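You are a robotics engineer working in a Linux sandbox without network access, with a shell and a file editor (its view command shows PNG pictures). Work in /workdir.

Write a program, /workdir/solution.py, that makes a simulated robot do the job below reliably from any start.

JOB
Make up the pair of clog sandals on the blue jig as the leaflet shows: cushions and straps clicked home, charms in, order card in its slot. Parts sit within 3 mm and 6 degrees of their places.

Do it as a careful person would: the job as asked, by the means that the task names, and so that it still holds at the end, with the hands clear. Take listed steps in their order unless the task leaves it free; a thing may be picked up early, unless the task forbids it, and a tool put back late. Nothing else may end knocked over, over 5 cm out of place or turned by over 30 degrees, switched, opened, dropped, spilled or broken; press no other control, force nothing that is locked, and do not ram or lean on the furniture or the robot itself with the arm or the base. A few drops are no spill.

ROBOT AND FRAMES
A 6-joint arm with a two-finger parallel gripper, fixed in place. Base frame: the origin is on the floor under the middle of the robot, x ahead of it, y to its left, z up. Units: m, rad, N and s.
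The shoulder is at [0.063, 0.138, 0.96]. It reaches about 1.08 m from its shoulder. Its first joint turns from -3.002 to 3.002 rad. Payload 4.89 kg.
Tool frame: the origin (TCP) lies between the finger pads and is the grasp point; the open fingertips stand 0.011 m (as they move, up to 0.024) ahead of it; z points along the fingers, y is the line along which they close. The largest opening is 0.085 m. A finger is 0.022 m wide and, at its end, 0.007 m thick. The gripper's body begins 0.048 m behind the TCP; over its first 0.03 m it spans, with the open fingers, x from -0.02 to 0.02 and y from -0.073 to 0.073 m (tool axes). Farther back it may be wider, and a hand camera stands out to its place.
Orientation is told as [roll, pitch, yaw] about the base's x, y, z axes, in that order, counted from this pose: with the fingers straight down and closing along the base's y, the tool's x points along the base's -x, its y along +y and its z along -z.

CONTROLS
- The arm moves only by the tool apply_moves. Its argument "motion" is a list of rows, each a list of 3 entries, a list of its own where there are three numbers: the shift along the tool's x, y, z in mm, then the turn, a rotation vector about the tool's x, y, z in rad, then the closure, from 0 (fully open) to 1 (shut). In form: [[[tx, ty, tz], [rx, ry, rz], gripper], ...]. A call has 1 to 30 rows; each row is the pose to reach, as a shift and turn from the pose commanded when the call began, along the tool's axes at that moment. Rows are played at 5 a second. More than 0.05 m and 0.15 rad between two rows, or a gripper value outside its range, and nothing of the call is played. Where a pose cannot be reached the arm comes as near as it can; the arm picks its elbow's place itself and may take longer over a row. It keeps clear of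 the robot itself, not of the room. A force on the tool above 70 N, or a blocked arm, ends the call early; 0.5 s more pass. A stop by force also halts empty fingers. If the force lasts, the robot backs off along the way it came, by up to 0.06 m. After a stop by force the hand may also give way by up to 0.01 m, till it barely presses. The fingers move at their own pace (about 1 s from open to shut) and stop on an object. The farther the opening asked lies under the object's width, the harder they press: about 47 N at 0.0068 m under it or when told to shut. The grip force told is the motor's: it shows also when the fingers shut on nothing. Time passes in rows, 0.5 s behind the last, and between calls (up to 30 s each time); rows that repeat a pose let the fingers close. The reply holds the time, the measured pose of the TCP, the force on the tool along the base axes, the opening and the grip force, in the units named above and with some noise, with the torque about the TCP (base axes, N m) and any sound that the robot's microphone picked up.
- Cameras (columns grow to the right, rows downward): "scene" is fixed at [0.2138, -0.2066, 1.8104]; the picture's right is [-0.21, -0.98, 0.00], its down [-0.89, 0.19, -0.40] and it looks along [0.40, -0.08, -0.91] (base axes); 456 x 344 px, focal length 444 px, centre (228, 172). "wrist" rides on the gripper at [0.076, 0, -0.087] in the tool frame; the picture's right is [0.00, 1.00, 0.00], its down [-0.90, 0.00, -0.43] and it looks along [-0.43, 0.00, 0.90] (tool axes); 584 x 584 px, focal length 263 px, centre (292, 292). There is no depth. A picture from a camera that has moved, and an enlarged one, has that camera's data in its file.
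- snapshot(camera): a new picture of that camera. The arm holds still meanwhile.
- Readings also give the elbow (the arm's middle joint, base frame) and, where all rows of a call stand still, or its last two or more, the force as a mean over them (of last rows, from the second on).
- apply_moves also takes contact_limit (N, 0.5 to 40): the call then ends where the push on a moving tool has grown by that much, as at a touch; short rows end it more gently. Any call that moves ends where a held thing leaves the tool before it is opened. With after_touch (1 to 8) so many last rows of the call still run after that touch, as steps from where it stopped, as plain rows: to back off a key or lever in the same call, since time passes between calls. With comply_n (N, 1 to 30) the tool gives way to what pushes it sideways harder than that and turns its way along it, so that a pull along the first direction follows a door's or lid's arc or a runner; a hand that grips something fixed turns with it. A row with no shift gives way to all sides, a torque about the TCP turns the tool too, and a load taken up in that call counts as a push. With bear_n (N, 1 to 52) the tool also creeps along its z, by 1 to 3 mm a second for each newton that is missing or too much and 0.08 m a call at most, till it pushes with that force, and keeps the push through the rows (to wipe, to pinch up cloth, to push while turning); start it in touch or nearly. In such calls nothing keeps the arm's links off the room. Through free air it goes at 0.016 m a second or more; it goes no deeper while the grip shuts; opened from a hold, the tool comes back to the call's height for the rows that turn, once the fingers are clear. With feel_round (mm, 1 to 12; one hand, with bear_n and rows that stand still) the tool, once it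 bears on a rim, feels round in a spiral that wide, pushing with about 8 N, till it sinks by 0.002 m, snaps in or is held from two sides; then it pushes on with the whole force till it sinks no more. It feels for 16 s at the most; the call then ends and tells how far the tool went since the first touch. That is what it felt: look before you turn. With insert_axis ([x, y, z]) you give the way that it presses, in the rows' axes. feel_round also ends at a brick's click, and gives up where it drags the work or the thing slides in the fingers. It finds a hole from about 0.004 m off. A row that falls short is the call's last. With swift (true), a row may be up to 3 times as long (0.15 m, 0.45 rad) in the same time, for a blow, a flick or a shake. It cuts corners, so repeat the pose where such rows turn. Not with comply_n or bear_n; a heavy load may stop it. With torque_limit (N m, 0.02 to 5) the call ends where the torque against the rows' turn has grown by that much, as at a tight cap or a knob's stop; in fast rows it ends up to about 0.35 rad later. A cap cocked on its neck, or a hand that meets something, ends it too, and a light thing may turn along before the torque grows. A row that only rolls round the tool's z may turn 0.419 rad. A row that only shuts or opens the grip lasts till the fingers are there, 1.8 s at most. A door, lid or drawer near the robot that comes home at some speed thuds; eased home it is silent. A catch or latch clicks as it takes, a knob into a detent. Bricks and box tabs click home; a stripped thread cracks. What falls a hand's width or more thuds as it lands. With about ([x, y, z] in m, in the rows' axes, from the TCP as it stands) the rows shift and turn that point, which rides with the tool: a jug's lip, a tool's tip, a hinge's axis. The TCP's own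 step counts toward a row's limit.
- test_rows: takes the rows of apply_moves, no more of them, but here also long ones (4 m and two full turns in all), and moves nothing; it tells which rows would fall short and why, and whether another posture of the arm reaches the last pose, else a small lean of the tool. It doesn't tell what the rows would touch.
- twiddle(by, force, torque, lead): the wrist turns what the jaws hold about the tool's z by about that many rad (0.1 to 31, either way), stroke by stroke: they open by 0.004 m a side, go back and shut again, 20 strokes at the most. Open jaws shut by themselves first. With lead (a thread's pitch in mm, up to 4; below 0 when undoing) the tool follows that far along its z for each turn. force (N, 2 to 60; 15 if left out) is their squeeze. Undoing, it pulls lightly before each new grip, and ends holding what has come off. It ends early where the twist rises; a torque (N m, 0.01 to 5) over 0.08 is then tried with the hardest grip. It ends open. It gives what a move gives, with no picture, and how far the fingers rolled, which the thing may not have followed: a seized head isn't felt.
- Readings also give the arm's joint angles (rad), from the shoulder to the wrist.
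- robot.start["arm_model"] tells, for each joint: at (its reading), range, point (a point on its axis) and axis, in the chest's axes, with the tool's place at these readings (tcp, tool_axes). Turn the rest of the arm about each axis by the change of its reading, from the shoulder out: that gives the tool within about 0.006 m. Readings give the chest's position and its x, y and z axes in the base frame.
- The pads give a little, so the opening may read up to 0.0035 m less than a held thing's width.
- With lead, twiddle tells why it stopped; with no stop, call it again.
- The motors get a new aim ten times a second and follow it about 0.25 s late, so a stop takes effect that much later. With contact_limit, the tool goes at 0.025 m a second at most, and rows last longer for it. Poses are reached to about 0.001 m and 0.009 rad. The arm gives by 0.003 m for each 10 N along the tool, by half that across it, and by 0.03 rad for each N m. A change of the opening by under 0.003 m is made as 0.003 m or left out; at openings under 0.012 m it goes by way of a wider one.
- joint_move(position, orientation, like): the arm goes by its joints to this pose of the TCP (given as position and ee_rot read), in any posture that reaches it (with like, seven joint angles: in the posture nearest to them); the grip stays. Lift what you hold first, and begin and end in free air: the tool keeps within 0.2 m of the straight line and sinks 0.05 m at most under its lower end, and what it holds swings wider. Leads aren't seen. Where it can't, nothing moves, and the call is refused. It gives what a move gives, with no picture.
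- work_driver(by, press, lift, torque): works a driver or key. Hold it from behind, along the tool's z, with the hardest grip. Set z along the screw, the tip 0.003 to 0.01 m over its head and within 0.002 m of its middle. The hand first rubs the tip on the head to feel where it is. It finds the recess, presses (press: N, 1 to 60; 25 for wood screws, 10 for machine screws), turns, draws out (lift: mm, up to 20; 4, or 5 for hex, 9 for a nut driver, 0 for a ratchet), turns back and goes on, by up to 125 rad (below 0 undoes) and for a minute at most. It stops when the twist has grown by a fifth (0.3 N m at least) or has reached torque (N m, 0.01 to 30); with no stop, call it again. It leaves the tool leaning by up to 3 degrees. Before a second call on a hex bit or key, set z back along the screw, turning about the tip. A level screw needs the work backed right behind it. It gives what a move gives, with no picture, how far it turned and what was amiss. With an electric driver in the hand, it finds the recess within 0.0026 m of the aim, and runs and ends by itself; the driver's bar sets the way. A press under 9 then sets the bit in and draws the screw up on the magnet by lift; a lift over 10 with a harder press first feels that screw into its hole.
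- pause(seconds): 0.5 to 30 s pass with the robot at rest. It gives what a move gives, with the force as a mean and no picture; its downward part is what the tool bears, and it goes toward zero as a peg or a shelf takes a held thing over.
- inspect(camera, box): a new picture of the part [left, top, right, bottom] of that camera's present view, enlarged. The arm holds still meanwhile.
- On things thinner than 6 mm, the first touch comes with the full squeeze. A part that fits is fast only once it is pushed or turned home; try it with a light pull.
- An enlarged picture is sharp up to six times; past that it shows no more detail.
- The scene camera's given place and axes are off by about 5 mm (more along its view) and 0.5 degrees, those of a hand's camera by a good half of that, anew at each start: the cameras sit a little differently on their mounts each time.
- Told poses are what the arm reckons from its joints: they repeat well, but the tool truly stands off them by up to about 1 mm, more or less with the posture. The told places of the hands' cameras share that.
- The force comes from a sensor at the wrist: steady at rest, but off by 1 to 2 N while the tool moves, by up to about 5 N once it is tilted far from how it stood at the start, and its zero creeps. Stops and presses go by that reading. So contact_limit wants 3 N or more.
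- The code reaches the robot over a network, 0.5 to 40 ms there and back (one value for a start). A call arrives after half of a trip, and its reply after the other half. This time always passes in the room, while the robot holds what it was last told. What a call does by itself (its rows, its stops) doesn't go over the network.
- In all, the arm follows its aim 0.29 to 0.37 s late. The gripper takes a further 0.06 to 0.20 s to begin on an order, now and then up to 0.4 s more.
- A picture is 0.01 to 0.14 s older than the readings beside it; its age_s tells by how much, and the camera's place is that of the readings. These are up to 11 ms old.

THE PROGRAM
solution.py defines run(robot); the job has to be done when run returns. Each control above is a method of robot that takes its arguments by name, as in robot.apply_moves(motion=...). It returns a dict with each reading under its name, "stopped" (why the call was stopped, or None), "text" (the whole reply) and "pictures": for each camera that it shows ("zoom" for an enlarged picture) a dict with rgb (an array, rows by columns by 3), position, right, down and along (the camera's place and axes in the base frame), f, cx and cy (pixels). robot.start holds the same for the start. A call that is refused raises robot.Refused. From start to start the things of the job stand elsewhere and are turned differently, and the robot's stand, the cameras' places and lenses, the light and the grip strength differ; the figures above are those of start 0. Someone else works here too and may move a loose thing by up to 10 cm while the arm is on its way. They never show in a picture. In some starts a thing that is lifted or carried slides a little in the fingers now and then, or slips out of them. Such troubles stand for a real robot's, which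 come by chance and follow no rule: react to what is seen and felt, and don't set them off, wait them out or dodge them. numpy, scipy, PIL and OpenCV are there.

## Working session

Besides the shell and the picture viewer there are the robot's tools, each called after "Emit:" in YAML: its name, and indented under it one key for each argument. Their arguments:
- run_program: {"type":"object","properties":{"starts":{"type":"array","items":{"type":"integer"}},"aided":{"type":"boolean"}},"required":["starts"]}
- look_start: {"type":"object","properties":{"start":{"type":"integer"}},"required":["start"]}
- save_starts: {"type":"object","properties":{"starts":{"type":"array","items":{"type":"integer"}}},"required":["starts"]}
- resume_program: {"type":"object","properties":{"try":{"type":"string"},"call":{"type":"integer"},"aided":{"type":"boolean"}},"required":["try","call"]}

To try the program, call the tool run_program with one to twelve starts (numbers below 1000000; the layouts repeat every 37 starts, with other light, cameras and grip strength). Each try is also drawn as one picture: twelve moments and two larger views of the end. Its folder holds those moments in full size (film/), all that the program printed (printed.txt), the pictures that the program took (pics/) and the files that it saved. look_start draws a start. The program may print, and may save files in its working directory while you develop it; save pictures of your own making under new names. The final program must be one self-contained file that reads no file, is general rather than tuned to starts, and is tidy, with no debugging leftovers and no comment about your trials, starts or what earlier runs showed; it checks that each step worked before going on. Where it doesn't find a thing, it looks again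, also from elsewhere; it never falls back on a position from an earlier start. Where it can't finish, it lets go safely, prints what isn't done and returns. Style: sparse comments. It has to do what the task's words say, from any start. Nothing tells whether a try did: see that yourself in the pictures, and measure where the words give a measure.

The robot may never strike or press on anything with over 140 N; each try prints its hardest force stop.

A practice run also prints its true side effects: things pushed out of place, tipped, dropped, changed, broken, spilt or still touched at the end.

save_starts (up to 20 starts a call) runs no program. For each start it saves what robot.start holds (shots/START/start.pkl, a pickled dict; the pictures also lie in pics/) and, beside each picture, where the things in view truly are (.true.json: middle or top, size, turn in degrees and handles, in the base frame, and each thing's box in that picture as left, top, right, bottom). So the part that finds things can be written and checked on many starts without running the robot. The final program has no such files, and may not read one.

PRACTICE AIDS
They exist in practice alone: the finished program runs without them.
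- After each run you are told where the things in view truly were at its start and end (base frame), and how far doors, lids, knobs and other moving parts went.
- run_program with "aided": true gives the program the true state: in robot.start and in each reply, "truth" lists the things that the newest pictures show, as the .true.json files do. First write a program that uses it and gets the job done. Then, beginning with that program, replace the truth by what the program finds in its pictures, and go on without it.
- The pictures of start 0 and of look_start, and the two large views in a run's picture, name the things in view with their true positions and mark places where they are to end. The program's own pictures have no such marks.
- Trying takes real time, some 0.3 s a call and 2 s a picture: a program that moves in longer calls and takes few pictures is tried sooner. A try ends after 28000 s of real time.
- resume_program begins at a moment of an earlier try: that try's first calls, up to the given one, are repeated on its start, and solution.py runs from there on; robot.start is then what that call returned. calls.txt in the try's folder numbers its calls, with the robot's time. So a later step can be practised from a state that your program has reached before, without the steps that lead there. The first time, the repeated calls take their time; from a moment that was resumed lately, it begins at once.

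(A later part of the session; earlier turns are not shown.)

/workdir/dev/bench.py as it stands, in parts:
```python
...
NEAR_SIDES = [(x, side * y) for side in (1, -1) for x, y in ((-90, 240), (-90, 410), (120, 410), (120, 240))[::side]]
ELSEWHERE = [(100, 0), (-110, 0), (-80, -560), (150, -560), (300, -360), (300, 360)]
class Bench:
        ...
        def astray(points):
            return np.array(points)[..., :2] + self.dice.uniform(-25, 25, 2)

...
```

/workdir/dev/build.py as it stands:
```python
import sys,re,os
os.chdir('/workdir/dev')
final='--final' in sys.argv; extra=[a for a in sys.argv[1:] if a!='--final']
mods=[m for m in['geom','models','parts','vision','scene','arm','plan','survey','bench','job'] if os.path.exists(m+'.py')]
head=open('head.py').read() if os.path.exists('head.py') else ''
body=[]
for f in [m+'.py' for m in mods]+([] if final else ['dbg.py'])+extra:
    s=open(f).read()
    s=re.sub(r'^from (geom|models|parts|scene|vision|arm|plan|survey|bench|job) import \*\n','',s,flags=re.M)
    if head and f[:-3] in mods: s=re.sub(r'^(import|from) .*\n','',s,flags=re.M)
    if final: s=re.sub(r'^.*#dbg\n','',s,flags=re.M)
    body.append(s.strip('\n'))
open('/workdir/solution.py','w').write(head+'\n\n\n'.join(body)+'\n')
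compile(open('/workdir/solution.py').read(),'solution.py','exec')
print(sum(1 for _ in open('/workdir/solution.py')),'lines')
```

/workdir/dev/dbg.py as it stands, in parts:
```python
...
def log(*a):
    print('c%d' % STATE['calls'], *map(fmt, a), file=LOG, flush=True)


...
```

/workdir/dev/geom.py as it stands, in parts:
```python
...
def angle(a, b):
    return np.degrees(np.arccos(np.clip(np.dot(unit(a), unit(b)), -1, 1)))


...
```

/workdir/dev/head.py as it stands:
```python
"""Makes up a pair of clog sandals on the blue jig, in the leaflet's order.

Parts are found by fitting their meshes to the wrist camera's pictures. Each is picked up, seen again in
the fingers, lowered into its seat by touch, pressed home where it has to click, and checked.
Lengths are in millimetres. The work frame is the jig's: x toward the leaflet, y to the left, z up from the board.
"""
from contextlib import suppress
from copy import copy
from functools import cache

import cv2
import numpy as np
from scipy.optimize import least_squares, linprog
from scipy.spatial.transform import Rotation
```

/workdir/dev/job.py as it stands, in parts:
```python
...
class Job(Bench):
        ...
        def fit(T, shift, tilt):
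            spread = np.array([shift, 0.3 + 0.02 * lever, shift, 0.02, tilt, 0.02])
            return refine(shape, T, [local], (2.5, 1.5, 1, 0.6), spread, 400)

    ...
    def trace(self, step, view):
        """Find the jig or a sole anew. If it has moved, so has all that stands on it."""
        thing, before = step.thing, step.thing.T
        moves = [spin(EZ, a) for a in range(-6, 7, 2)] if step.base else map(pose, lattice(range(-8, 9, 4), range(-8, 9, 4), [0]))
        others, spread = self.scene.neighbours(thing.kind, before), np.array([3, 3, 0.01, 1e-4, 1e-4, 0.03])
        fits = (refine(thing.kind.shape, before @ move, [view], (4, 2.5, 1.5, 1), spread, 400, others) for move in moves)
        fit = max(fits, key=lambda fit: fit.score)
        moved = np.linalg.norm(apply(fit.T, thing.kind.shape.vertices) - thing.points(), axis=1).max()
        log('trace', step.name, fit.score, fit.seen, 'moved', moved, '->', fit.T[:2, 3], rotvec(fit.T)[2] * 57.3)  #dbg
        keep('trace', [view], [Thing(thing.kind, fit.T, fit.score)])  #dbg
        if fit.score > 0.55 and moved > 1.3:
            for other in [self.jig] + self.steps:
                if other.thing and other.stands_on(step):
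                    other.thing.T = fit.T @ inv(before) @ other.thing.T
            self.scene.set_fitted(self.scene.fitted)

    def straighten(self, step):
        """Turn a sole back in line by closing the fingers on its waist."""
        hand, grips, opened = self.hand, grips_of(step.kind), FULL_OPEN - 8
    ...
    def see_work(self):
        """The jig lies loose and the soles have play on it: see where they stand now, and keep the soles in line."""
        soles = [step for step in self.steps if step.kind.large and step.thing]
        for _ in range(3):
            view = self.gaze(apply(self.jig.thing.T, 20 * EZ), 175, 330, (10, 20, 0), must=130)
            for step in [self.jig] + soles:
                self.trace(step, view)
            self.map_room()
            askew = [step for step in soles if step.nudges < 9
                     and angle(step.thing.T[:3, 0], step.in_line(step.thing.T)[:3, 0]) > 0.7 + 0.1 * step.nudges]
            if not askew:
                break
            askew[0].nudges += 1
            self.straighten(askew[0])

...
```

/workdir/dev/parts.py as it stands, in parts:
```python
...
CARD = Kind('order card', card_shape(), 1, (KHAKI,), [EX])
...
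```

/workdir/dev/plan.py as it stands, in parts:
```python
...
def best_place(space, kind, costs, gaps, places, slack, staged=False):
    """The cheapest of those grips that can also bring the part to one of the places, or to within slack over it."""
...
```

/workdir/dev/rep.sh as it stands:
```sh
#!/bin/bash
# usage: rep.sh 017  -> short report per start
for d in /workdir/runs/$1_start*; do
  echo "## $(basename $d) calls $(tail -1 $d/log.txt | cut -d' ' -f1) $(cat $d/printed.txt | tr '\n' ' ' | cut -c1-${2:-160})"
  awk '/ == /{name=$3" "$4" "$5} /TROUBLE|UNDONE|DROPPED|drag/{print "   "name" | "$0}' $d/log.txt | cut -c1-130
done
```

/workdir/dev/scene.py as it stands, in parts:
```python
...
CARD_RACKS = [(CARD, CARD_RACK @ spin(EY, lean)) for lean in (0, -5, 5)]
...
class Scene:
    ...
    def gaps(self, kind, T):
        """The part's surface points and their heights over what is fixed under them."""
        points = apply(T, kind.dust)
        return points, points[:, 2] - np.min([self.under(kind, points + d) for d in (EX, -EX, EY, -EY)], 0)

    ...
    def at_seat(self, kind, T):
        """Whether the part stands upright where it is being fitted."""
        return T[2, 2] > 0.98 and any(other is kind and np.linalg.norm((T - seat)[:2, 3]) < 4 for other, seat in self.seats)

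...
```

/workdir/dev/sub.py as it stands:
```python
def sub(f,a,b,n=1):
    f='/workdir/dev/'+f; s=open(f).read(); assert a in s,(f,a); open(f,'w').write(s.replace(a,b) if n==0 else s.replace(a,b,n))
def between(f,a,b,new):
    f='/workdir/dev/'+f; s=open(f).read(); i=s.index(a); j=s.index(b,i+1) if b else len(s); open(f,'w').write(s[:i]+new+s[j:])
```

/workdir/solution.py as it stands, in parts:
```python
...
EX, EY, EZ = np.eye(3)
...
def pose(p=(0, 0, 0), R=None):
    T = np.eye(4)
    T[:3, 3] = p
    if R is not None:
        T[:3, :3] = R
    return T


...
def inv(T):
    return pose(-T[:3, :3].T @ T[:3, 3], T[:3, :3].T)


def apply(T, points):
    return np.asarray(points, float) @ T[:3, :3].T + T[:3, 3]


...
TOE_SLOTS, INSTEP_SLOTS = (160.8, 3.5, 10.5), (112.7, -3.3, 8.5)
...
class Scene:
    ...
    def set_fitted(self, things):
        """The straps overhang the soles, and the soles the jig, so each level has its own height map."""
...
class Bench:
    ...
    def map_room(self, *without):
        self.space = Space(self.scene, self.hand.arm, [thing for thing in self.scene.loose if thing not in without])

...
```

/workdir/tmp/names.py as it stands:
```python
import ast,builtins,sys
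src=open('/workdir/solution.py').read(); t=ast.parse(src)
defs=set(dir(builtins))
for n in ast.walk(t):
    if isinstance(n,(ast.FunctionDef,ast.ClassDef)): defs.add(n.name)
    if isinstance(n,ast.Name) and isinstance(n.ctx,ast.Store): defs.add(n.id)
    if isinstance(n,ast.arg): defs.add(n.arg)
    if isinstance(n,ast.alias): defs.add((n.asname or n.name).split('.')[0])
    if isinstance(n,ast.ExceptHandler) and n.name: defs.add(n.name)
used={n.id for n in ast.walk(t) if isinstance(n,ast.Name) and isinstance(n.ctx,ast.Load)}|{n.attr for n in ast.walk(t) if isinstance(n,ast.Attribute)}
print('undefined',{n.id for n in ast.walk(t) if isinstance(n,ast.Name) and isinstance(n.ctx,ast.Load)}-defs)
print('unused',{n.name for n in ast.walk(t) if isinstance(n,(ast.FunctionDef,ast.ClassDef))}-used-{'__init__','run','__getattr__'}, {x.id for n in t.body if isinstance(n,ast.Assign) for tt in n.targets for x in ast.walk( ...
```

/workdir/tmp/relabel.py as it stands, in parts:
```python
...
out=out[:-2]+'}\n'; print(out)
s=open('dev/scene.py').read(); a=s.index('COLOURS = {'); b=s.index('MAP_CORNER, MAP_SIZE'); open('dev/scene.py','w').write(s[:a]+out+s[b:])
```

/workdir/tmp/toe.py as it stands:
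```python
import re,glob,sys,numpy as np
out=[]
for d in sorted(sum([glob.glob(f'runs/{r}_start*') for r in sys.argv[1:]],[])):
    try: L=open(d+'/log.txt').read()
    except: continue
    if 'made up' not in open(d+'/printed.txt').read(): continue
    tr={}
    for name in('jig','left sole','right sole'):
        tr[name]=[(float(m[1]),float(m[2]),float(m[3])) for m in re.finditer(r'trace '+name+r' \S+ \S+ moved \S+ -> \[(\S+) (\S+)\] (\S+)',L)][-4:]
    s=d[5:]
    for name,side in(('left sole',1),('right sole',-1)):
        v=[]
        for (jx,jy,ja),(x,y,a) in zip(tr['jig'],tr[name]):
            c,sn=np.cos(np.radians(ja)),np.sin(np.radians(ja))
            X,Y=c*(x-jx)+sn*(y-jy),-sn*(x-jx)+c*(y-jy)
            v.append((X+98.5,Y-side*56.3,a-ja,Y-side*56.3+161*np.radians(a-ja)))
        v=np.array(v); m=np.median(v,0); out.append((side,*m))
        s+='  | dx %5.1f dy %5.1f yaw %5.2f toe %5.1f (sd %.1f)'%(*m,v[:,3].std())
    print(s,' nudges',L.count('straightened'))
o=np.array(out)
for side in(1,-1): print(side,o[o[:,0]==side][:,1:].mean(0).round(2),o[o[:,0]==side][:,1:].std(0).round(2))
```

```bash
cd /workdir/dev; cat > e1.py <<'E'
from sub import *
sub('job.py','''        """Find the jig or a sole anew. If it has moved, so has all that stands on it."""''','''        """Find the jig or a sole anew and return its pose. If it has moved, so has all that stands on it."""''')
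sub('job.py','''            self.scene.set_fitted(self.scene.fitted)

    def straighten''','''            self.scene.set_fitted(self.scene.fitted)
        return fit.T if fit.score > 0.55 else before

    def straighten''')
between('job.py','''            for step in [self.jig] + soles:
                self.trace(step, view)''','''            if not askew:''','''            jig = self.trace(self.jig, view)
            toes = [apply(inv(jig) @ self.trace(step, view), TOE_SLOTS[0] * EX)[1] - step.base.seat[1, 3] for step in soles]
            self.map_room()
            log('toes', np.array(toes))  #dbg
            askew = [step for step, toe in zip(soles, toes) if step.nudges < 9 and abs(toe) > 1.9 + 0.2 * step.nudges]
''')
E
python3 e1.py && rm e1.py; cd ..; python3 dev/build.py --final; python3 tmp/names.py; grep -n "refine(" solution.py | cut -c1-200; awk 'length>140 {print NR": "$0}' solution.py; python3 dev/build.py; head -20 dev/dbg.py | head -3
```

```text
2263 lines
undefined set()
unused set() set()
532:def refine(shape, T, views, reaches, spread, count=260, others=()):
836:            return refine(kind.shape, T, views, reaches, spread, 200, self.fixed[2:7] + others).T
1045:    return refine(LEAFLET, T, [view], (6, 4), np.array([4, 4, 1e-3, 1e-4, 1e-4, 0.02])).T if score > 0.4 else None
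1465:        fits = [refine(JIG, pose(top - JIG_TOP * EZ) @ spin(EZ, yaw + flip), [view], (8, 5, 3, 2), np.array([30, 30, 30, 1e-4, 1e-4, 1]))
1822:        T = refine(kind.shape, thing.T, [view], (2.5, 1.5, 1), np.array([0.8, 0.8, 0.3, 0.01, 0.01, 0.03]), others=others).T
1872:            return refine(shape, T, [local], (2.5, 1.5, 1, 0.6), spread, 400)
1908:        fit = refine(thing.kind.shape, thing.T, views, (2.5 * doubt, 1.5, 1, 0.6), spread, 600, others)
1918:        fits = (refine(thing.kind.shape, before @ move, [view], (4, 2.5, 1.5, 1), spread, 400, others) for move in moves)
2047:        fits = (refine(kind.shape, T, views, reaches, np.array([3, 3, 3, 0.1, 0.1, 0.1]), 300, self.scene.fixed[2:] + others)
783:             if len(poses) < count and all(angle(R[:, 2], P[:3, 2]) > 25 or (not kind.small and angle(R[:, 1], P[:3, 1]) > 25) for P in poses):
839:         afloat = np.clip(abs(self.gaps(kind, free)[1].min()) - 3, 0, 7 if others else 15) * (kind is not CARD and not self.at_seat(kind, free))
1666:         looks = [(self.look_round, astray(spot), 75) for spot in spots] + [(self.survey, astray(ELSEWHERE)), (self.survey, astray(NEAR_SIDES))]
1687:         seats = [T for other, T in scene.seats + CARD_RACKS if other is kind and np.linalg.norm(apply(T, kind.middle) - thing.middle) < kind.size / 3]
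1811:             plan = min(filter(None, (best_place(space, kind, costs, gaps, [place], 1.0, True) for place in places)), key=whole_cost, default=None)
2390 lines
import pickle, time, sys, re
LOG = open('log.txt', 'w')
STATE = {'n': 0, 'calls': 0, 't0': time.process_time()}
```

```bash
cd /workdir/dev; cat > e1.py <<'E'
from sub import *
sub('scene.py','''            if len(poses) < count and all(angle(R[:, 2], P[:3, 2]) > 25 or (not kind.small and angle(R[:, 1], P[:3, 1]) > 25) for P in poses):''',
'''            if len(poses) < count and all(any(angle(R[:, i], P[:3, i]) > 25 for i in range(1 + kind.small, 3)) for P in poses):''')
sub('scene.py','''        afloat = np.clip(abs(self.gaps(kind, free)[1].min()) - 3, 0, 7 if others else 15) * (kind is not CARD and not self.at_seat(kind, free))''',
'''        upheld = kind is CARD or self.at_seat(kind, free)
        afloat = 0 if upheld else np.clip(abs(self.gaps(kind, free)[1].min()) - 3, 0, 7 if others else 15)''')
sub('bench.py','''        looks = [(self.look_round, astray(spot), 75) for spot in spots] + [(self.survey, astray(ELSEWHERE)), (self.survey, astray(NEAR_SIDES))]
        for look, *where in looks + [(self.look_round, astray([x, 0]), 90) for x in (70, -70)]:''',
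'''        looks = [(self.look_round, astray(spot), 75) for spot in spots]
        looks += [(self.survey, astray(tour)) for tour in (ELSEWHERE, NEAR_SIDES)]
        looks += [(self.look_round, astray([x, 0]), 90) for x in (70, -70)]
        for look, *where in looks:''')
sub('bench.py','''        seats = [T for other, T in scene.seats + CARD_RACKS if other is kind and np.linalg''','''        seats = [T for other, T in scene.seats + CARD_RACKS
                 if other is kind and np.linalg''')
sub('job.py','''            plan = min(filter(None, (best_place(space, kind, costs, gaps, [place], 1.0, True) for place in places)), key=whole_cost, default=None)''',
'''            firsts = (best_place(space, kind, costs, gaps, [place], 1.0, True) for place in places)
            plan = min(filter(None, firsts), key=whole_cost, default=None)''')
E
python3 e1.py && rm e1.py; cd ..; python3 dev/build.py; python3 tmp/names.py
```

```text
2395 lines
undefined set()
unused set() set()
```

Emit:
run_program:
  starts: [148,150,152,154,156,158,160,162]
  aided: true

```text
start 148: the program ran to its end; ended at 1140 s after 663 calls; force stops 0; side effects: none; picture: runs/031_start148/film.png
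truly, at the start (base frame, m): pinned heel tip middle [0.769, 0.044, 0.771], turned -27.0 degrees; clog heel middle [0.812, -0.041, 0.757], turned 130.0 degrees; left clog sole middle [0.757, -0.127, 0.769], turned -45.0 degrees; daisy charm middle [0.904, 0.011, 0.759], turned -153.0 degrees; daisy charm middle [0.853, -0.11, 0.759], turned -14.0 degrees; stud charm middle [0.839, 0.106, 0.759], turned -138.0 degrees; pinned heel tip middle [0.329, -0.413, 0.771], turned -45.0 degrees; clog heel middle [0.392, -0.477, 0.757], turned -45.0 degrees; right clog sole middle [0.484, -0.414, 0.769], turned -45.0 degrees; daisy charm middle [0.29, -0.506, 0.759], turned 131.0 degrees; daisy charm middle [0.571, -0.593, 0.759], turned 121.0 degrees; stud charm middle [0.322, -0.633, 0.749], turned -23.0 degrees; order card middle [0.598, -0.534, 0.774], turned -135.0 degrees; heel cushion middle [0.882, 0.093, 0.752], turned 134.0 degrees; heel cushion middle [0.334, -0.551, 0.753], turned 161.0 degrees; toe strap middle [0.942, -0.119, 0.764], turned -125.0 degrees
truly, at the end (base frame, m): clog heel middle [0.607, -0.181, 0.779], turned -45.0 degrees; left clog sole middle [0.669, -0.243, 0.783], turned -45.0 degrees; daisy charm middle [0.633, -0.38, 0.817], turned -108.0 degrees; daisy charm middle [0.709, -0.306, 0.817], turned -135.0 degrees; stud charm middle [0.688, -0.258, 0.827], turned -153.0 degrees; clog heel middle [0.527, -0.26, 0.779], turned -45.0 degrees; right clog sole middle [0.589, -0.322, 0.783], turned -45.0 degrees; daisy charm middle [0.652, -0.362, 0.817], turned 90.0 degrees; daisy charm middle [0.728, -0.287, 0.817], turned 90.0 degrees; stud charm middle [0.604, -0.342, 0.827], turned -165.0 degrees; order card middle [0.731, -0.385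, 0.787], turned -135.0 degrees; heel cushion middle [0.607, -0.181, 0.808], turned -43.0 degrees; heel cushion middle [0.527, -0.26, 0.808], turned -46.0 degrees; toe strap middle [0.718, -0.297, 0.795], turned 135.0 degrees; toe strap middle [0.643, -0.371, 0.795], turned -45.0 degrees; instep strap middle [0.689, -0.258, 0.8], turned -45.0 degrees
The sandals are made up.

start 150: the program ran to its end; ended at 1449 s after 771 calls; force stops 0; side effects: none; picture: runs/031_start150/film.png
truly, at the start (base frame, m): pinned heel tip middle [0.893, 0.005, 0.771], turned -132.0 degrees; clog heel middle [0.921, -0.154, 0.757], turned -146.0 degrees; left clog sole middle [0.757, -0.127, 0.769], turned -45.0 degrees; daisy charm middle [0.864, 0.118, 0.748], turned -37.0 degrees; daisy charm middle [0.849, 0.079, 0.759], turned -53.0 degrees; stud charm middle [1.013, -0.022, 0.75], turned 156.0 degrees; pinned heel tip middle [0.357, -0.436, 0.771], turned 124.0 degrees; clog heel middle [0.389, -0.53, 0.757], turned -42.0 degrees; right clog sole middle [0.473, -0.41, 0.769], turned -45.0 degrees; daisy charm middle [0.373, -0.639, 0.757], turned -43.0 degrees; daisy charm middle [0.31, -0.518, 0.759], turned 103.0 degrees; stud charm middle [0.233, -0.523, 0.75], turned -156.0 degrees; order card middle [0.598, -0.534, 0.774], turned -135.0 degrees; heel cushion middle [0.832, 0.049, 0.753], turned 149.0 degrees; heel cushion middle [0.251, -0.445, 0.753], turned 84.0 degrees; toe strap middle [0.753, 0.026, 0.764], turned 56.0 degrees
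truly, at the end (base frame, m): pinned heel tip middle [0.607, -0.181, 0.785], turned -45.0 degrees; clog heel middle [0.607, -0.181, 0.779], turned -44.0 degrees; left clog sole middle [0.669, -0.243, 0.783], turned -45.0 degrees; daisy charm middle [0.632, -0.381, 0.817], turned 168.0 degrees; daisy charm middle [0.727, -0.287, 0.817], turned 0.0 degrees; stud charm middle [0.688, -0.258, 0.827], turned -108.0 degrees; pinned heel tip middle [0.527, -0.259, 0.785], turned -45.0 degrees; clog heel middle [0.527, -0.26, 0.779], turned -45.0 degrees; right clog sole middle [0.589, -0.322, 0.783], turned -45.0 degrees; daisy charm middle [0.652, -0.361, 0.817], turned 45.0 degrees; daisy charm middle [0.708, -0.306, 0.817], turned 45.0 degrees; stud charm middle [0.603, -0.341, 0.827], turned 155.0 degrees; order card middle [0.732, -0.386, 0.787], turned -134.0 degrees; heel cushion middle [0.607, -0.181, 0.808], turned -45.0 degrees; heel cushion middle [0.527, -0.26, 0.808], turned 135.0 degrees; toe strap middle [0.718, -0.296, 0.795], turned -45.0 degrees
The sandals are made up.

start 152: the program ran to its end; ended at 1048 s after 593 calls; force stops 0; side effects: none; picture: runs/031_start152/film.png
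truly, at the start (base frame, m): pinned heel tip middle [0.701, -0.01, 0.771], turned 29.0 degrees; clog heel middle [0.613, -0.061, 0.757], turned -105.0 degrees; left clog sole middle [0.58, -0.162, 0.769], turned -45.0 degrees; daisy charm middle [0.712, -0.305, 0.759], turned -6.0 degrees; daisy charm middle [0.696, 0.09, 0.75], turned 137.0 degrees; stud charm middle [0.781, -0.274, 0.75], turned -121.0 degrees; pinned heel tip middle [0.152, -0.449, 0.771], turned -45.0 degrees; clog heel middle [0.215, -0.512, 0.757], turned -45.0 degrees; right clog sole middle [0.313, -0.452, 0.769], turned -55.0 degrees; daisy charm middle [0.126, -0.546, 0.759], turned 115.0 degrees; daisy charm middle [0.098, -0.47, 0.759], turned 43.0 degrees; stud charm middle [0.07, -0.503, 0.759], turned -54.0 degrees; order card middle [0.421, -0.57, 0.774], turned -135.0 degrees; heel cushion middle [0.607, 0.069, 0.753], turned 80.0 degrees; heel cushion middle [0.116, -0.621, 0.75], turned 120.0 degrees; toe strap middle [0.731, -0.179, 0.764], turned 60.0 degrees
truly, at the end (base frame, m): pinned heel tip middle [0.43, -0.216, 0.785], turned -45.0 degrees; clog heel middle [0.43, -0.216, 0.779], turned -45.0 degrees; left clog sole middle [0.492, -0.278, 0.783], turned -45.0 degrees; daisy charm middle [0.551, -0.322, 0.817], turned 0.0 degrees; daisy charm middle [0.456, -0.417, 0.817], turned -44.0 degrees; stud charm middle [0.512, -0.293, 0.827], turned 2.0 degrees; pinned heel tip middle [0.35, -0.295, 0.785], turned -45.0 degrees; clog heel middle [0.35, -0.295, 0.779], turned -44.0 degrees; right clog sole middle [0.412, -0.358, 0.783], turned -45.0 degrees; daisy charm middle [0.475, -0.398, 0.817], turned 90.0 degrees; daisy charm middle [0.532, -0.341, 0.817], turned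 90.0 degrees; stud charm middle [0.427, -0.378, 0.827], turned -9.0 degrees; order card middle [0.556, -0.421, 0.787], turned -135.0 degrees; heel cushion middle [0.43, -0.216, 0.808], turned -45.0 degrees; heel cushion middle [0.351, -0.296, 0.808], turned 134.0 degrees; toe strap middle [0.541, -0.331, 0.795], turned -45.0 degrees
The sandals are made up.

start 154: the program ran to its end; ended at 1168 s after 651 calls; force stops 0; side effects: none; picture: runs/031_start154/film.png
truly, at the start (base frame, m): pinned heel tip middle [0.583, -0.018, 0.771], turned -45.0 degrees; clog heel middle [0.711, -0.013, 0.757], turned 82.0 degrees; left clog sole middle [0.58, -0.162, 0.769], turned -45.0 degrees; daisy charm middle [0.435, -0.078, 0.75], turned 70.0 degrees; daisy charm middle [0.797, -0.141, 0.759], turned 68.0 degrees; pinned heel tip middle [0.127, -0.449, 0.771], turned -157.0 degrees; clog heel middle [0.215, -0.512, 0.757], turned -45.0 degrees; right clog sole middle [0.297, -0.446, 0.769], turned -45.0 degrees; daisy charm middle [0.202, -0.679, 0.757], turned -179.0 degrees; stud charm middle [0.385, -0.638, 0.759], turned 169.0 degrees; order card middle [0.421, -0.57, 0.774], turned -135.0 degrees; heel cushion middle [0.596, 0.07, 0.753], turned 59.0 degrees; heel cushion middle [0.145, -0.558, 0.753], turned -68.0 degrees; toe strap middle [0.681, -0.126, 0.764], turned -32.0 degrees; toe strap middle [0.255, -0.595, 0.764], turned -178.0 degrees; instep strap middle [0.766, -0.231, 0.761], turned 158.0 degrees
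truly, at the end (base frame, m): clog heel middle [0.429, -0.216, 0.779], turned -46.0 degrees; left clog sole middle [0.491, -0.278, 0.783], turned -45.0 degrees; daisy charm middle [0.55, -0.322, 0.817], turned 64.0 degrees; daisy charm middle [0.53, -0.34, 0.817], turned 89.0 degrees; stud charm middle [0.511, -0.292, 0.827], turned 17.0 degrees; clog heel middle [0.35, -0.296, 0.779], turned -45.0 degrees; right clog sole middle [0.413, -0.359, 0.783], turned -44.0 degrees; daisy charm middle [0.477, -0.398, 0.817], turned -90.0 degrees; daisy charm middle [0.458, -0.416, 0.817], turned 90.0 degrees; stud charm middle [0.428, -0.378, 0.827], turned -121.0 degrees; order card middle [0.554, -0.42, 0.787], turned -135.0 degrees; heel cushion middle [0.429, -0.216, 0.808], turned 135.0 degrees; heel cushion middle [0.351, -0.296, 0.808], turned -45.0 degrees; toe strap middle [0.54, -0.331, 0.795], turned -46.0 degrees; toe strap middle [0.467, -0.407, 0.795], turned -45.0 degrees; instep strap middle [0.511, -0.292, 0.8], turned -45.0 degrees
The sandals are made up.

start 156: the program ran to its end; ended at 1017 s after 590 calls; force stops 0; side effects: none; picture: runs/031_start156/film.png
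truly, at the start (base frame, m): pinned heel tip middle [0.571, 0.014, 0.771], turned -146.0 degrees; clog heel middle [0.697, -0.086, 0.757], turned 104.0 degrees; left clog sole middle [0.58, -0.162, 0.769], turned -45.0 degrees; daisy charm middle [0.708, 0.04, 0.759], turned 59.0 degrees; daisy charm middle [0.663, 0.081, 0.759], turned -17.0 degrees; stud charm middle [0.613, -0.032, 0.759], turned 114.0 degrees; pinned heel tip middle [0.169, -0.57, 0.771], turned -37.0 degrees; clog heel middle [0.394, -0.667, 0.754], turned -164.0 degrees; right clog sole middle [0.297, -0.446, 0.769], turned -45.0 degrees; daisy charm middle [0.105, -0.503, 0.759], turned 60.0 degrees; daisy charm middle [0.246, -0.494, 0.759], turned -65.0 degrees; order card middle [0.421, -0.57, 0.774], turned -135.0 degrees; heel cushion middle [0.651, 0.049, 0.753], turned -45.0 degrees; heel cushion middle [0.047, -0.548, 0.751], turned 125.0 degrees; toe strap middle [0.711, -0.286, 0.764], turned 97.0 degrees; toe strap middle [0.329, -0.592, 0.764], turned -115.0 degrees
truly, at the end (base frame, m): pinned heel tip middle [0.43, -0.216, 0.785], turned -45.0 degrees; clog heel middle [0.43, -0.216, 0.779], turned -46.0 degrees; left clog sole middle [0.492, -0.279, 0.783], turned -45.0 degrees; daisy charm middle [0.531, -0.342, 0.817], turned -136.0 degrees; daisy charm middle [0.457, -0.416, 0.817], turned 0.0 degrees; stud charm middle [0.512, -0.294, 0.827], turned 149.0 degrees; pinned heel tip middle [0.351, -0.296, 0.785], turned -45.0 degrees; clog heel middle [0.351, -0.296, 0.779], turned -45.0 degrees; right clog sole middle [0.413, -0.358, 0.783], turned -44.0 degrees; daisy charm middle [0.477, -0.397, 0.817], turned -89.0 degrees; daisy charm middle [0.551, -0.323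, 0.817], turned 45.0 degrees; stud charm middle [0.428, -0.377, 0.827], turned 10.0 degrees; order card middle [0.555, -0.421, 0.787], turned -134.0 degrees; heel cushion middle [0.43, -0.216, 0.808], turned -44.0 degrees; heel cushion middle [0.351, -0.296, 0.808], turned 134.0 degrees; toe strap middle [0.541, -0.332, 0.795], turned -46.0 degrees
The sandals are made up.

start 158: the program ran to its end; ended at 1142 s after 655 calls; force stops 0; side effects: none; picture: runs/031_start158/film.png
truly, at the start (base frame, m): pinned heel tip middle [0.743, 0.06, 0.771], turned 116.0 degrees; clog heel middle [0.712, -0.077, 0.757], turned 139.0 degrees; left clog sole middle [0.615, -0.127, 0.769], turned -45.0 degrees; daisy charm middle [0.583, 0.006, 0.759], turned 164.0 degrees; daisy charm middle [0.952, -0.159, 0.75], turned -138.0 degrees; stud charm middle [0.702, 0.01, 0.759], turned 93.0 degrees; pinned heel tip middle [0.154, -0.59, 0.769], turned -140.0 degrees; clog heel middle [0.251, -0.477, 0.757], turned -45.0 degrees; right clog sole middle [0.332, -0.41, 0.769], turned -45.0 degrees; order card middle [0.457, -0.535, 0.774], turned -135.0 degrees; heel cushion middle [0.669, 0.096, 0.753], turned 140.0 degrees; heel cushion middle [0.126, -0.431, 0.753], turned 1.0 degrees; toe strap middle [0.777, -0.25, 0.764], turned -46.0 degrees; toe strap middle [0.332, -0.538, 0.764], turned 13.0 degrees; instep strap middle [0.807, -0.161, 0.774], turned -45.0 degrees; instep strap middle [0.369, -0.669, 0.761], turned -52.0 degrees
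truly, at the end (base frame, m): pinned heel tip middle [0.464, -0.18, 0.785], turned -45.0 degrees; clog heel middle [0.464, -0.181, 0.779], turned -45.0 degrees; left clog sole middle [0.527, -0.242, 0.783], turned -45.0 degrees; daisy charm middle [0.567, -0.304, 0.817], turned 91.0 degrees; daisy charm middle [0.493, -0.381, 0.817], turned -137.0 degrees; stud charm middle [0.546, -0.257, 0.827], turned 110.0 degrees; pinned heel tip middle [0.384, -0.26, 0.785], turned -44.0 degrees; clog heel middle [0.385, -0.261, 0.779], turned -44.0 degrees; right clog sole middle [0.448, -0.323, 0.783], turned -44.0 degrees; daisy charm middle [0.511, -0.362, 0.817], turned 136.0 degrees; daisy charm middle [0.586, -0.285, 0.817], turned 136.0 degrees; stud charm middle [0.463, -0.342, 0.827], turned 149.0 degrees; order card middle [0.59, -0.385, 0.787], turned -135.0 degrees; heel cushion middle [0.464, -0.181, 0.808], turned 135.0 degrees; heel cushion middle [0.385, -0.261, 0.808], turned -44.0 degrees; toe strap middle [0.502, -0.371, 0.795], turned -44.0 degrees
The sandals are made up.

start 160: the program ran to its end; ended at 1514 s after 784 calls; force stops 0; side effects: none; picture: runs/031_start160/film.png
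truly, at the start (base frame, m): pinned heel tip middle [0.654, 0.053, 0.771], turned -45.0 degrees; clog heel middle [0.753, -0.035, 0.757], turned 154.0 degrees; left clog sole middle [0.651, -0.091, 0.769], turned -45.0 degrees; daisy charm middle [0.69, 0.154, 0.759], turned 8.0 degrees; daisy charm middle [0.89, -0.066, 0.757], turned 84.0 degrees; stud charm middle [0.961, -0.137, 0.75], turned 44.0 degrees; pinned heel tip middle [0.199, -0.356, 0.771], turned 162.0 degrees; clog heel middle [0.319, -0.483, 0.757], turned 53.0 degrees; right clog sole middle [0.367, -0.375, 0.769], turned -45.0 degrees; daisy charm middle [0.387, -0.561, 0.759], turned 134.0 degrees; daisy charm middle [0.146, -0.558, 0.75], turned 50.0 degrees; order card middle [0.492, -0.499, 0.774], turned -135.0 degrees; heel cushion middle [0.711, 0.09, 0.753], turned -46.0 degrees; heel cushion middle [0.122, -0.445, 0.753], turned 31.0 degrees; toe strap middle [0.864, -0.105, 0.764], turned -127.0 degrees; toe strap middle [0.213, -0.476, 0.764], turned -128.0 degrees
truly, at the end (base frame, m): pinned heel tip middle [0.5, -0.145, 0.785], turned -45.0 degrees; clog heel middle [0.5, -0.145, 0.779], turned -45.0 degrees; left clog sole middle [0.562, -0.208, 0.783], turned -45.0 degrees; daisy charm middle [0.602, -0.27, 0.817], turned -45.0 degrees; daisy charm middle [0.621, -0.251, 0.817], turned 136.0 degrees; stud charm middle [0.582, -0.222, 0.827], turned 122.0 degrees; pinned heel tip middle [0.421, -0.225, 0.785], turned -45.0 degrees; clog heel middle [0.421, -0.224, 0.779], turned -45.0 degrees; right clog sole middle [0.484, -0.287, 0.783], turned -45.0 degrees; daisy charm middle [0.547, -0.326, 0.817], turned -2.0 degrees; daisy charm middle [0.527, -0.345, 0.817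], turned -94.0 degrees; stud charm middle [0.498, -0.306, 0.827], turned -18.0 degrees; order card middle [0.626, -0.35, 0.787], turned -136.0 degrees; heel cushion middle [0.5, -0.145, 0.808], turned -45.0 degrees; heel cushion middle [0.422, -0.225, 0.808], turned -46.0 degrees; toe strap middle [0.612, -0.261, 0.795], turned -45.0 degrees
The sandals are made up.

start 162: the program ran to its end; ended at 1126 s after 645 calls; force stops 0; side effects: none; picture: runs/031_start162/film.png
truly, at the start (base frame, m): pinned heel tip middle [0.795, -0.018, 0.771], turned -45.0 degrees; clog heel middle [0.859, -0.081, 0.757], turned -45.0 degrees; left clog sole middle [0.792, -0.162, 0.769], turned -45.0 degrees; daisy charm middle [0.864, 0.131, 0.75], turned 160.0 degrees; daisy charm middle [0.897, 0.021, 0.759], turned 90.0 degrees; stud charm middle [0.899, -0.282, 0.759], turned 163.0 degrees; pinned heel tip middle [0.333, -0.438, 0.771], turned -173.0 degrees; clog heel middle [0.234, -0.52, 0.755], turned 70.0 degrees; right clog sole middle [0.509, -0.446, 0.769], turned -45.0 degrees; daisy charm middle [0.593, -0.562, 0.759], turned -44.0 degrees; daisy charm middle [0.499, -0.661, 0.759], turned -69.0 degrees; stud charm middle [0.44, -0.576, 0.759], turned -55.0 degrees; order card middle [0.633, -0.57, 0.774], turned -135.0 degrees; heel cushion middle [0.825, 0.061, 0.753], turned -111.0 degrees; heel cushion middle [0.341, -0.59, 0.753], turned 118.0 degrees; toe strap middle [0.922, -0.055, 0.764], turned -137.0 degrees
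truly, at the end (base frame, m): pinned heel tip middle [0.642, -0.216, 0.785], turned -45.0 degrees; clog heel middle [0.642, -0.216, 0.779], turned -45.0 degrees; left clog sole middle [0.705, -0.279, 0.783], turned -45.0 degrees; daisy charm middle [0.669, -0.416, 0.817], turned -132.0 degrees; daisy charm middle [0.743, -0.342, 0.817], turned 0.0 degrees; stud charm middle [0.725, -0.293, 0.827], turned 41.0 degrees; pinned heel tip middle [0.562, -0.296, 0.785], turned -45.0 degrees; right clog sole middle [0.625, -0.358, 0.783], turned -45.0 degrees; daisy charm middle [0.763, -0.323, 0.817], turned -45.0 degrees; daisy charm middle [0.688, -0.398, 0.817], turned -135.0 degrees; stud charm middle [0.64, -0.378, 0.827], turned -103.0 degrees; order card middle [0.766, -0.42, 0.787], turned -135.0 degrees; heel cushion middle [0.642, -0.216, 0.808], turned -45.0 degrees; heel cushion middle [0.563, -0.296, 0.808], turned -44.0 degrees; toe strap middle [0.679, -0.407, 0.795], turned -45.0 degrees; toe strap middle [0.753, -0.332, 0.795], turned -45.0 degrees
The sandals are made up.
```

```bash
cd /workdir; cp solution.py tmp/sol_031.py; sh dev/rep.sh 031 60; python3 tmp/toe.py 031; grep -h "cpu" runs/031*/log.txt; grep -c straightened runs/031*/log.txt
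```

```text
## 031_start148 calls c661 The sandals are made up. 
   right sole 1 | c163 TROUBLE the right sole has moved
   left instep strap | c346 TROUBLE stopped in row 5: the held thing left the tool; the commanded pose is now the measured one
## 031_start150 calls c769 The sandals are made up. 
   right heel 1 | c122 TROUBLE stopped in row 6: the held thing left the tool; the commanded pose is now the measured one
   left sole 1 | c163 TROUBLE stopped in row 5: the held thing left the tool; the commanded pose is now the measured one
   left cushion 1 | c225 TROUBLE stopped in row 15: the held thing left the tool; the commanded pose is now the measured one
## 031_start152 calls c591 The sandals are made up. 
## 031_start154 calls c649 The sandals are made up. 
   left cushion 1 | c187 TROUBLE stopped in row 30: the held thing left the tool; the commanded pose is now the measured one
## 031_start156 calls c588 The sandals are made up. 
## 031_start158 calls c653 The sandals are made up. 
   left sole 1 | c142 TROUBLE stopped in row 4: the held thing left the tool; the commanded pose is now the measured one
   right sole 1 | c182 TROUBLE stopped in row 4: the held thing left the tool; the commanded pose is now the measured one
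## 031_start160 calls c782 The sandals are made up. 
   left daisy 2 | c435 TROUBLE the daisy is not where it was seen
   left daisy 2 | c475 TROUBLE stopped in row 10: the held thing left the tool; the commanded pose is now the measured one
   right daisy 1 | c543 TROUBLE stopped in row 24: the held thing left the tool; the commanded pose is now the measured one
## 031_start162 calls c643 The sandals are made up. 
031_start148  | dx   0.3 dy  -0.4 yaw  0.24 toe   0.3 (sd 0.1)  | dx  -1.1 dy   0.6 yaw -0.18 toe   0.1 (sd 0.2)  nudges 0
031_start150  | dx  -0.3 dy  -0.9 yaw  0.34 toe   0.1 (sd 0.2)  | dx  -1.3 dy   1.0 yaw -0.57 toe  -0.6 (sd 0.3)  nudges 0
031_start152  | dx   0.0 dy  -0.1 yaw  0.24 toe   0.6 (sd 0.2)  | dx  -0.6 dy   0.7 yaw -0.57 toe  -1.0 (sd 0.2)  nudges 0
031_start154  | dx  -1.3 dy  -0.2 yaw  0.07 toe   0.1 (sd 0.2)  | dx   0.7 dy  -0.0 yaw  0.03 toe   0.1 (sd 0.2)  nudges 0
031_start156  | dx   0.2 dy  -0.4 yaw  0.01 toe  -0.3 (sd 0.1)  | dx   0.5 dy   0.4 yaw  0.09 toe   0.6 (sd 0.4)  nudges 0
031_start158  | dx  -1.4 dy  -1.0 yaw  0.82 toe   1.3 (sd 0.4)  | dx  -0.5 dy  -1.1 yaw  0.55 toe   0.5 (sd 0.2)  nudges 1
031_start160  | dx  -0.5 dy  -0.9 yaw  0.46 toe   0.3 (sd 0.0)  | dx  -0.3 dy   1.3 yaw -0.43 toe   0.2 (sd 0.2)  nudges 0
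031_start162  | dx   0.3 dy   0.6 yaw -0.21 toe   0.0 (sd 0.2)  | dx   0.0 dy   0.5 yaw -0.17 toe   0.0 (sd 0.2)  nudges 0
1 [-0.35 -0.39  0.25  0.29] [0.65 0.5  0.29 0.45]
-1 [-0.32  0.41 -0.16 -0.01] [0.64 0.68 0.36 0.49]
c661 cpu 97.22
c769 cpu 141.53
c591 cpu 83.77
c649 cpu 93.41
c588 cpu 75.51
c653 cpu 103.33
c782 cpu 148.61
c643 cpu 104.93
runs/031_start148/log.txt:0
runs/031_start150/log.txt:0
runs/031_start152/log.txt:0
runs/031_start154/log.txt:0
runs/031_start156/log.txt:0
runs/031_start158/log.txt:1
runs/031_start160/log.txt:0
runs/031_start162/log.txt:0
```

```bash
cd /workdir; for x in "158 142" "158 182" "150 163"; do set -- $x; echo "## $1"; grep -v shot runs/031_start$1/log.txt | awk -v c=$2 '{n=substr($1,2)+0} n>=c-8 && n<=c+22' | grep -v trace | cut -c1-170; awk -v c=$2 '{n=substr($1,2)+0} n>=c-2 && n<=c+1' runs/031_start$1/text.txt | cut -c1-520; done; grep -h -B12 "held thing left" runs/02[4-7]*/log.txt runs/03*/log.txt | grep -c . ; sh dev/rep.sh 026 | grep left\ the; sh dev/rep.sh 027 | grep left\ the
```

```text
## 158
c137 examined left sole 0.86 [-146.0 214.1 0.4]r[0.1 -0.1 -0.3] tilt 0.12 moved [-27.7 13.1 0.4]
c137 plan direct cost 0.01 w 56.50 gap 6.00 short 0.00 slants 0.12 0.00 place [-98.2 55.8 15.0]r[0.0 -0.0 0.1]
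c139 hover 0.84 [-0.1 -0.1 0.1] [0.1 0.1 -0.0]
c141 gripped 58.20 of 56.50 force 44.40 [0.8 -0.2 0.4] None [0.4 -0.1 -0.2]
c142 TROUBLE stopped in row 4: the held thing left the tool; the commanded pose is now the measured one
c148 missing []
c148 == left sole 3
c150 toes []
c154 examined left sole 0.86 [-146.7 211.1 0.5]r[0.1 -0.0 1.0] tilt 0.07 moved [-0.1 0.1 0.1]
c154 plan direct cost 0.01 w 56.50 gap 6.00 short 0.00 slants 0.07 0.00 place [-98.2 55.8 15.0]r[0.0 -0.0 0.1]
c156 hover 0.85 [0.1 -0.1 0.1] [0.1 0.1 -0.0]
c158 gripped 58.20 of 56.50 force 44.40 [1.2 -0.4 0.6] None [0.3 0.2 0.1]
c162 in hand 0.79 0.79 [-0.3 1.6 -1.1] [-0.2 0.3 0.4]
c140 apply_moves {'contact_limit': 6} 11 time_s: 261.9 | position: [0.5927, -0.0794, 0.7816] | ee_rot: [0.002, -0.002, -0.729] | ft_force: [0.6, -0.4, 0.2] | moment: [0.04, 0.08, -0.01] | grip_width: 0.0685 | grasp_force: 0.1 | 
c141 apply_moves {} 2 time_s: 263.7 | position: [0.5928, -0.0795, 0.7819] | ee_rot: [0.002, -0.002, -0.729] | ft_force: [0.5, -0.9, 0.6] | mean force: [0.44, -0.7, 0.35] | moment: [0.05, 0.1, 0.06] | grip_width: 0.0582 | grasp_force: 44.4 | 
c142 apply_moves {} 4 time_s: 265.2 | position: [0.5922, -0.079, 0.8062] | ee_rot: [0.002, -0.002, -0.729] | ft_force: [0.6, -0.3, -0.6] | moment: [0.03, 0.08, -0.03] | grip_width: 0.0474 | grasp_force: 0.1 | stopped in row 4: the held thing left the tool; the commanded pose is now the measured one
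c143 pause {'seconds': 1.0} 0 time_s: 266.7 | position: [0.5922, -0.079, 0.8062] | ee_rot: [0.002, -0.002, -0.729] | ft_force: [0.7, -0.4, -0.7] | mean force: [0.69, -0.35, -0.65] | moment: [0.04, 0.08, -0.03] | grip_width: 0.0474 | grasp_force: 0.1 | 
## 158
c177 examined right sole 0.87 [-117.9 -200.2 0.1]r[-0.0 -0.1 -0.4] tilt 0.14 moved [0.1 -0.2 0.2]
c177 plan direct cost 0.01 w 56.50 gap 6.00 short 0.00 slants 0.14 0.00 place [-98.9 -56.1 15.0]r[0.0 -0.0 -0.1]
c179 hover 0.90 [-0.2 0.1 0.0] [-0.1 0.1 -0.0]
c181 gripped 58.20 of 56.50 force 44.60 [0.9 -0.9 -0.3] None [-0.2 0.2 -0.6]
c182 TROUBLE stopped in row 4: the held thing left the tool; the commanded pose is now the measured one
c188 missing []
c188 == right sole 3
c190 toes [0.7]
c194 examined right sole 0.88 [-120.2 -198.0 0.0]r[-0.0 -0.1 -1.7] tilt 0.09 moved [0.0 0.0 -0.0]
c194 plan direct cost 0.01 w 56.50 gap 6.00 short 0.00 slants 0.09 0.00 place [-98.9 -56.1 15.0]r[0.0 -0.0 -0.1]
c196 hover 0.90 [0.5 0.1 0.0] [-0.1 0.0 -0.0]
c198 gripped 58.20 of 56.50 force 44.40 [1.3 -0.1 1.1] None [-0.0 -0.1 0.4]
c202 in hand 0.70 0.70 [0.2 -0.8 -0.6] [-0.0 0.1 -0.2]
c180 apply_moves {'contact_limit': 6} 11 time_s: 322.3 | position: [0.313, -0.3976, 0.7795] | ee_rot: [-0.002, 0.0, -0.852] | ft_force: [0.0, -1.4, -0.4] | moment: [0.18, -0.01, 0.0] | grip_width: 0.0685 | grasp_force: 0.0 | 
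c181 apply_moves {} 2 time_s: 323.7 | position: [0.313, -0.3976, 0.7797] | ee_rot: [-0.002, 0.0, -0.853] | ft_force: [-0.5, -1.6, -0.5] | mean force: [-0.04, -1.29, -0.34] | moment: [0.16, -0.11, -0.02] | grip_width: 0.0582 | grasp_force: 44.6 | 
c182 apply_moves {} 4 time_s: 325.5 | position: [0.313, -0.3974, 0.8053] | ee_rot: [-0.001, 0.0, -0.851] | ft_force: [0.2, -1.0, -0.7] | moment: [0.12, 0.02, -0.03] | grip_width: 0.0474 | grasp_force: 0.0 | stopped in row 4: the held thing left the tool; the commanded pose is now the measured one
c183 pause {'seconds': 1.0} 0 time_s: 327.0 | position: [0.313, -0.3974, 0.8052] | ee_rot: [-0.003, 0.0, -0.851] | ft_force: [0.3, -0.6, -0.7] | mean force: [0.26, -0.9, -0.52] | moment: [0.07, 0.03, -0.03] | grip_width: 0.0474 | grasp_force: 0.0 | 
## 150
c157 examined left sole 0.87 [-118.1 200.3 0.1]r[0.0 -0.3 0.2] tilt 0.27 moved [-0.0 0.2 0.2]
c157 plan direct cost 0.01 w 56.50 gap 6.00 short 0.00 slants 0.27 0.00 place [-98.1 56.2 15.0]r[0.0 -0.0 0.1]
c159 hover 0.87 [0.2 0.1 0.0] [0.1 0.2 0.0]
c161 gripped 58.40 of 56.50 force 40.40 [-0.1 -0.2 -0.0] None [0.3 -0.3 -0.0]
c163 TROUBLE stopped in row 5: the held thing left the tool; the commanded pose is now the measured one
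c169 missing []
c169 == left sole 3
c171 toes []
c175 examined left sole 0.87 [-124.7 196.6 0.1]r[0.1 -0.2 1.3] tilt 0.22 moved [0.2 0.1 0.1]
c175 plan direct cost 0.01 w 56.50 gap 6.00 short 0.00 slants 0.22 0.00 place [-98.1 56.2 15.0]r[0.0 -0.0 0.1]
c177 hover 0.88 [0.1 0.2 0.1] [0.0 0.1 -0.0]
c179 gripped 58.40 of 56.50 force 40.60 [-0.7 0.2 0.2] None [0.9 -0.2 -0.3]
c183 in hand 0.80 0.80 [-0.4 1.4 -0.6] [-0.1 0.3 0.1]
c161 apply_moves {} 2 time_s: 285.5 | position: [0.7437, -0.1093, 0.7817] | ee_rot: [0.013, -0.005, -0.724] | ft_force: [0.2, 0.2, -0.1] | mean force: [-0.23, -0.06, -0.02] | moment: [-0.11, -0.07, 0.03] | grip_width: 0.0584 | grasp_force: 40.4 | 
c162 apply_moves {} 4 time_s: 287.1 | position: [0.7439, -0.1094, 0.8062] | ee_rot: [0.013, -0.004, -0.724] | ft_force: [-0.4, 0.4, -2.2] | moment: [-0.02, -0.03, -0.01] | grip_width: 0.0584 | grasp_force: 40.7 | 
c163 apply_moves {} 9 time_s: 288.4 | position: [0.7012, -0.1648, 0.8573] | ee_rot: [0.019, -0.007, -0.724] | ft_force: [0.1, 0.0, -0.5] | moment: [0.01, 0.0, 0.0] | grip_width: 0.0472 | grasp_force: 0.0 | stopped in row 5: the held thing left the tool; the commanded pose is now the measured one
c164 pause {'seconds': 1.0} 0 time_s: 290.0 | position: [0.701, -0.1651, 0.8572] | ee_rot: [0.017, -0.006, -0.724] | ft_force: [0.2, 0.4, -0.5] | mean force: [0.03, 0.48, -0.32] | moment: [-0.06, 0.02, -0.02] | grip_width: 0.0472 | grasp_force: 0.1 | 
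419
   left sole 1 | c146 TROUBLE stopped in row 4: the held thing left the tool; the commanded pose is now the measured one
   left stud 1 | c547 TROUBLE stopped in row 7: the held thing left the tool; the commanded pose is now the measured one
   right instep strap | c352 TROUBLE stopped in row 20: the held thing left the tool; the commanded pose is now the measured one
   left heel 1 | c93 TROUBLE stopped in row 5: the held thing left the tool; the commanded pose is now the measured one
   right heel 1 | c133 TROUBLE stopped in row 6: the held thing left the tool; the commanded pose is now the measured one
   left daisy 1 | c436 TROUBLE stopped in row 4: the held thing left the tool; the commanded pose is now the measured one
   right sole 1 | c196 TROUBLE stopped in row 7: the held thing left the tool; the commanded pose is now the measured one
   left toe strap | c298 TROUBLE stopped in row 4: the held thing left the tool; the commanded pose is now the measured one
   left daisy 2 | c590 TROUBLE stopped in row 5: the held thing left the tool; the commanded pose is now the measured one
```

```bash
cd /workdir; cat dev/drop.py; for s in 152 148 156; do grep "shot.*card" runs/031_start$s/log.txt; done; cat dev/shots.py | head -45
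```

```text
DROP = 0.4
plain_play = Hand.play


def dropping_play(self, poses, width=None, **options):
    job = STATE.get('job')
    if job and 'rng' not in STATE:
        STATE['rng'] = np.random.default_rng(int(self.robot.start['pictures']['wrist']['rgb'].sum()) + SEED)
    rng = STATE.get('rng')
    step = job and job.held and (job.undone() or [None])[0]
    done = STATE.setdefault('drops', {})
    if step and job.held.kind is not CARD and len(poses) >= 5 and not options and poses[0] is not poses[1] and poses[-1][2, 3] > 30 \
            and len(poses) < 60 and np.linalg.norm((poses[-1] - self.aim)[:2, 3]) > 40 and self.holds() and rng.random() < (DROP, 0.1, 0)[done.get(step.name, 0)]:
        k = int(rng.integers(1, len(poses)))
        k = max(k, int(rng.integers(1, len(poses))))
        done[step.name] = done.get(step.name, 0) + 1
        if k > 20:
            stopped = plain_play(self, poses[:k - 3])
            if stopped:
                return stopped
            poses, k = poses[k - 3:], 3
        back = inv(self.aim)
        rows = [[(back @ T)[:3, 3].tolist(), rotvec(back @ T).tolist(), float(np.clip(1 - (self.asked if i < k else self.width + 8) / FULL_OPEN, 0, 1))]
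                for i, T in enumerate((poses + poses[-1:] * 3)[:k + 3])]
        self.read(self.robot.apply_moves(motion=rows))
        self.aim = self.T
        self.rest(1.0)
        plain_play(self, [self.aim] * 2)
        log('DROPPED', job.held.kind.name, apply(self.T, job.held.middle), 'holds', self.holds())
        return 'injected drop'
    return plain_play(self, poses, width, **options)


Hand.play = dropping_play
SEED = 2
c540    shot 148 examine order card 0.84
c542    shot 149 hover order card 0.73
c548    shot 150 in hand order card 0.98
c557    shot 152 refit order card 0.49
c561    shot 154 sits order card 0.85
c566    shot 158 refit order card 0.47
c570    shot 160 sits order card 0.88
c352    shot 90 round instep strap 0.89 order card 0.91
c601    shot 168 examine order card 0.82
c603    shot 169 hover order card 0.98
c609    shot 170 in hand order card 0.92
c621    shot 172 refit order card 0.60
c625    shot 174 sits order card 0.98
c630    shot 178 refit order card 0.58
c634    shot 180 sits order card 0.87
c545    shot 144 examine order card 0.84
c547    shot 145 hover order card 0.96
c553    shot 146 in hand order card 0.91
c562    shot 148 refit order card 0.94
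c567    shot 152 refit order card 0.95
import sys, pickle; sys.path.insert(0,'/workdir/dev')
from job import *
K={k.name:k for k in KINDS+[JIG_KIND]}
def load(run):
    extra,shots=pickle.load(open(f'/workdir/runs/{run}/shots.pkl','rb'))
    out={}
    for n,name,data,things in shots:
        out[n]=(name,data,[(K[a],T,s) for a,T,s in things])
    return extra,out
def view_of(d):
    v=View(dict(rgb=cv2.imdecode(d['jpg'],1),f=d['f'],cx=d['cx'],cy=d['cy']),d['T'])
    v.tool,v.width=d['tool'],d['width']; v.blockers=[(pads_shape(v.width),v.tool),(linkage_shape(v.width),v.tool)]
    return v
def over(v,things,size=330,label='',crop=None):
    im=(255*(v.rgb/255.)**.8).astype(np.uint8)
    M=np.float32([[size/len(im),0,0],[0,size/len(im),0]])
    if crop is not None:
        c,r=crop; p=v.project(c); z=size/(2*r*v.scale(c)); M=np.float32([[z,0,size/2-z*p[0]],[0,z,size/2-z*p[1]]])
    im=cv2.warpAffine(im,M,(size,size),flags=cv2.INTER_CUBIC)
    for k,T,*_ in things:
        sh=getattr(k,'shape',k)
        kk,part,kind=edge_points(sh,T,v,200)
        if len(kk):
            for q in edge_frame(sh,T,v,kk,part)[1]: cv2.circle(im,tuple(np.int32((M@np.r_[q,1])*16)),9,(0,255,0),-1,cv2.LINE_AA,4)
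    cv2.putText(im,label,(2,12),0,.42,(0,0,255))
    return im
def grid(ims,nc,name='/workdir/tmp/a.png'):
    ims=list(ims)
    while len(ims)%nc: ims.append(ims[0]*0)
    cv2.imwrite(name,np.vstack([np.hstack(ims[i:i+nc]) for i in range(0,len(ims),nc)])[...,::-1])
def scene_of(extra):
    sc=Scene(); sc.board,sc.richness=extra['board'],extra['richness']; sc.fix(LEAFLET,extra['leaflet']); return sc
if __name__=='__main__':
    # shots.py run:n,n run:n ... [-s size] [-c cols]
    a=sys.argv[1:]; size=int(a[a.index('-s')+1]) if '-s' in a else 330; nc=int(a[a.index('-c')+1]) if '-c' in a else 4
    ims=[]
    for spec in a:
        if ':' not in spec: continue
        run,ns=spec.split(':'); e,S=load(run)
        for n in map(int,ns.split(',')):
            name,data,things=S[n]
            for d in data: ims.append(over(view_of(d),things,size,'%s %d %s %s'%(run[4:],n,name,' '.join('%.2f'%t[2] for t in things[:1]))))
    grid(ims,min(nc,len(ims)))
```

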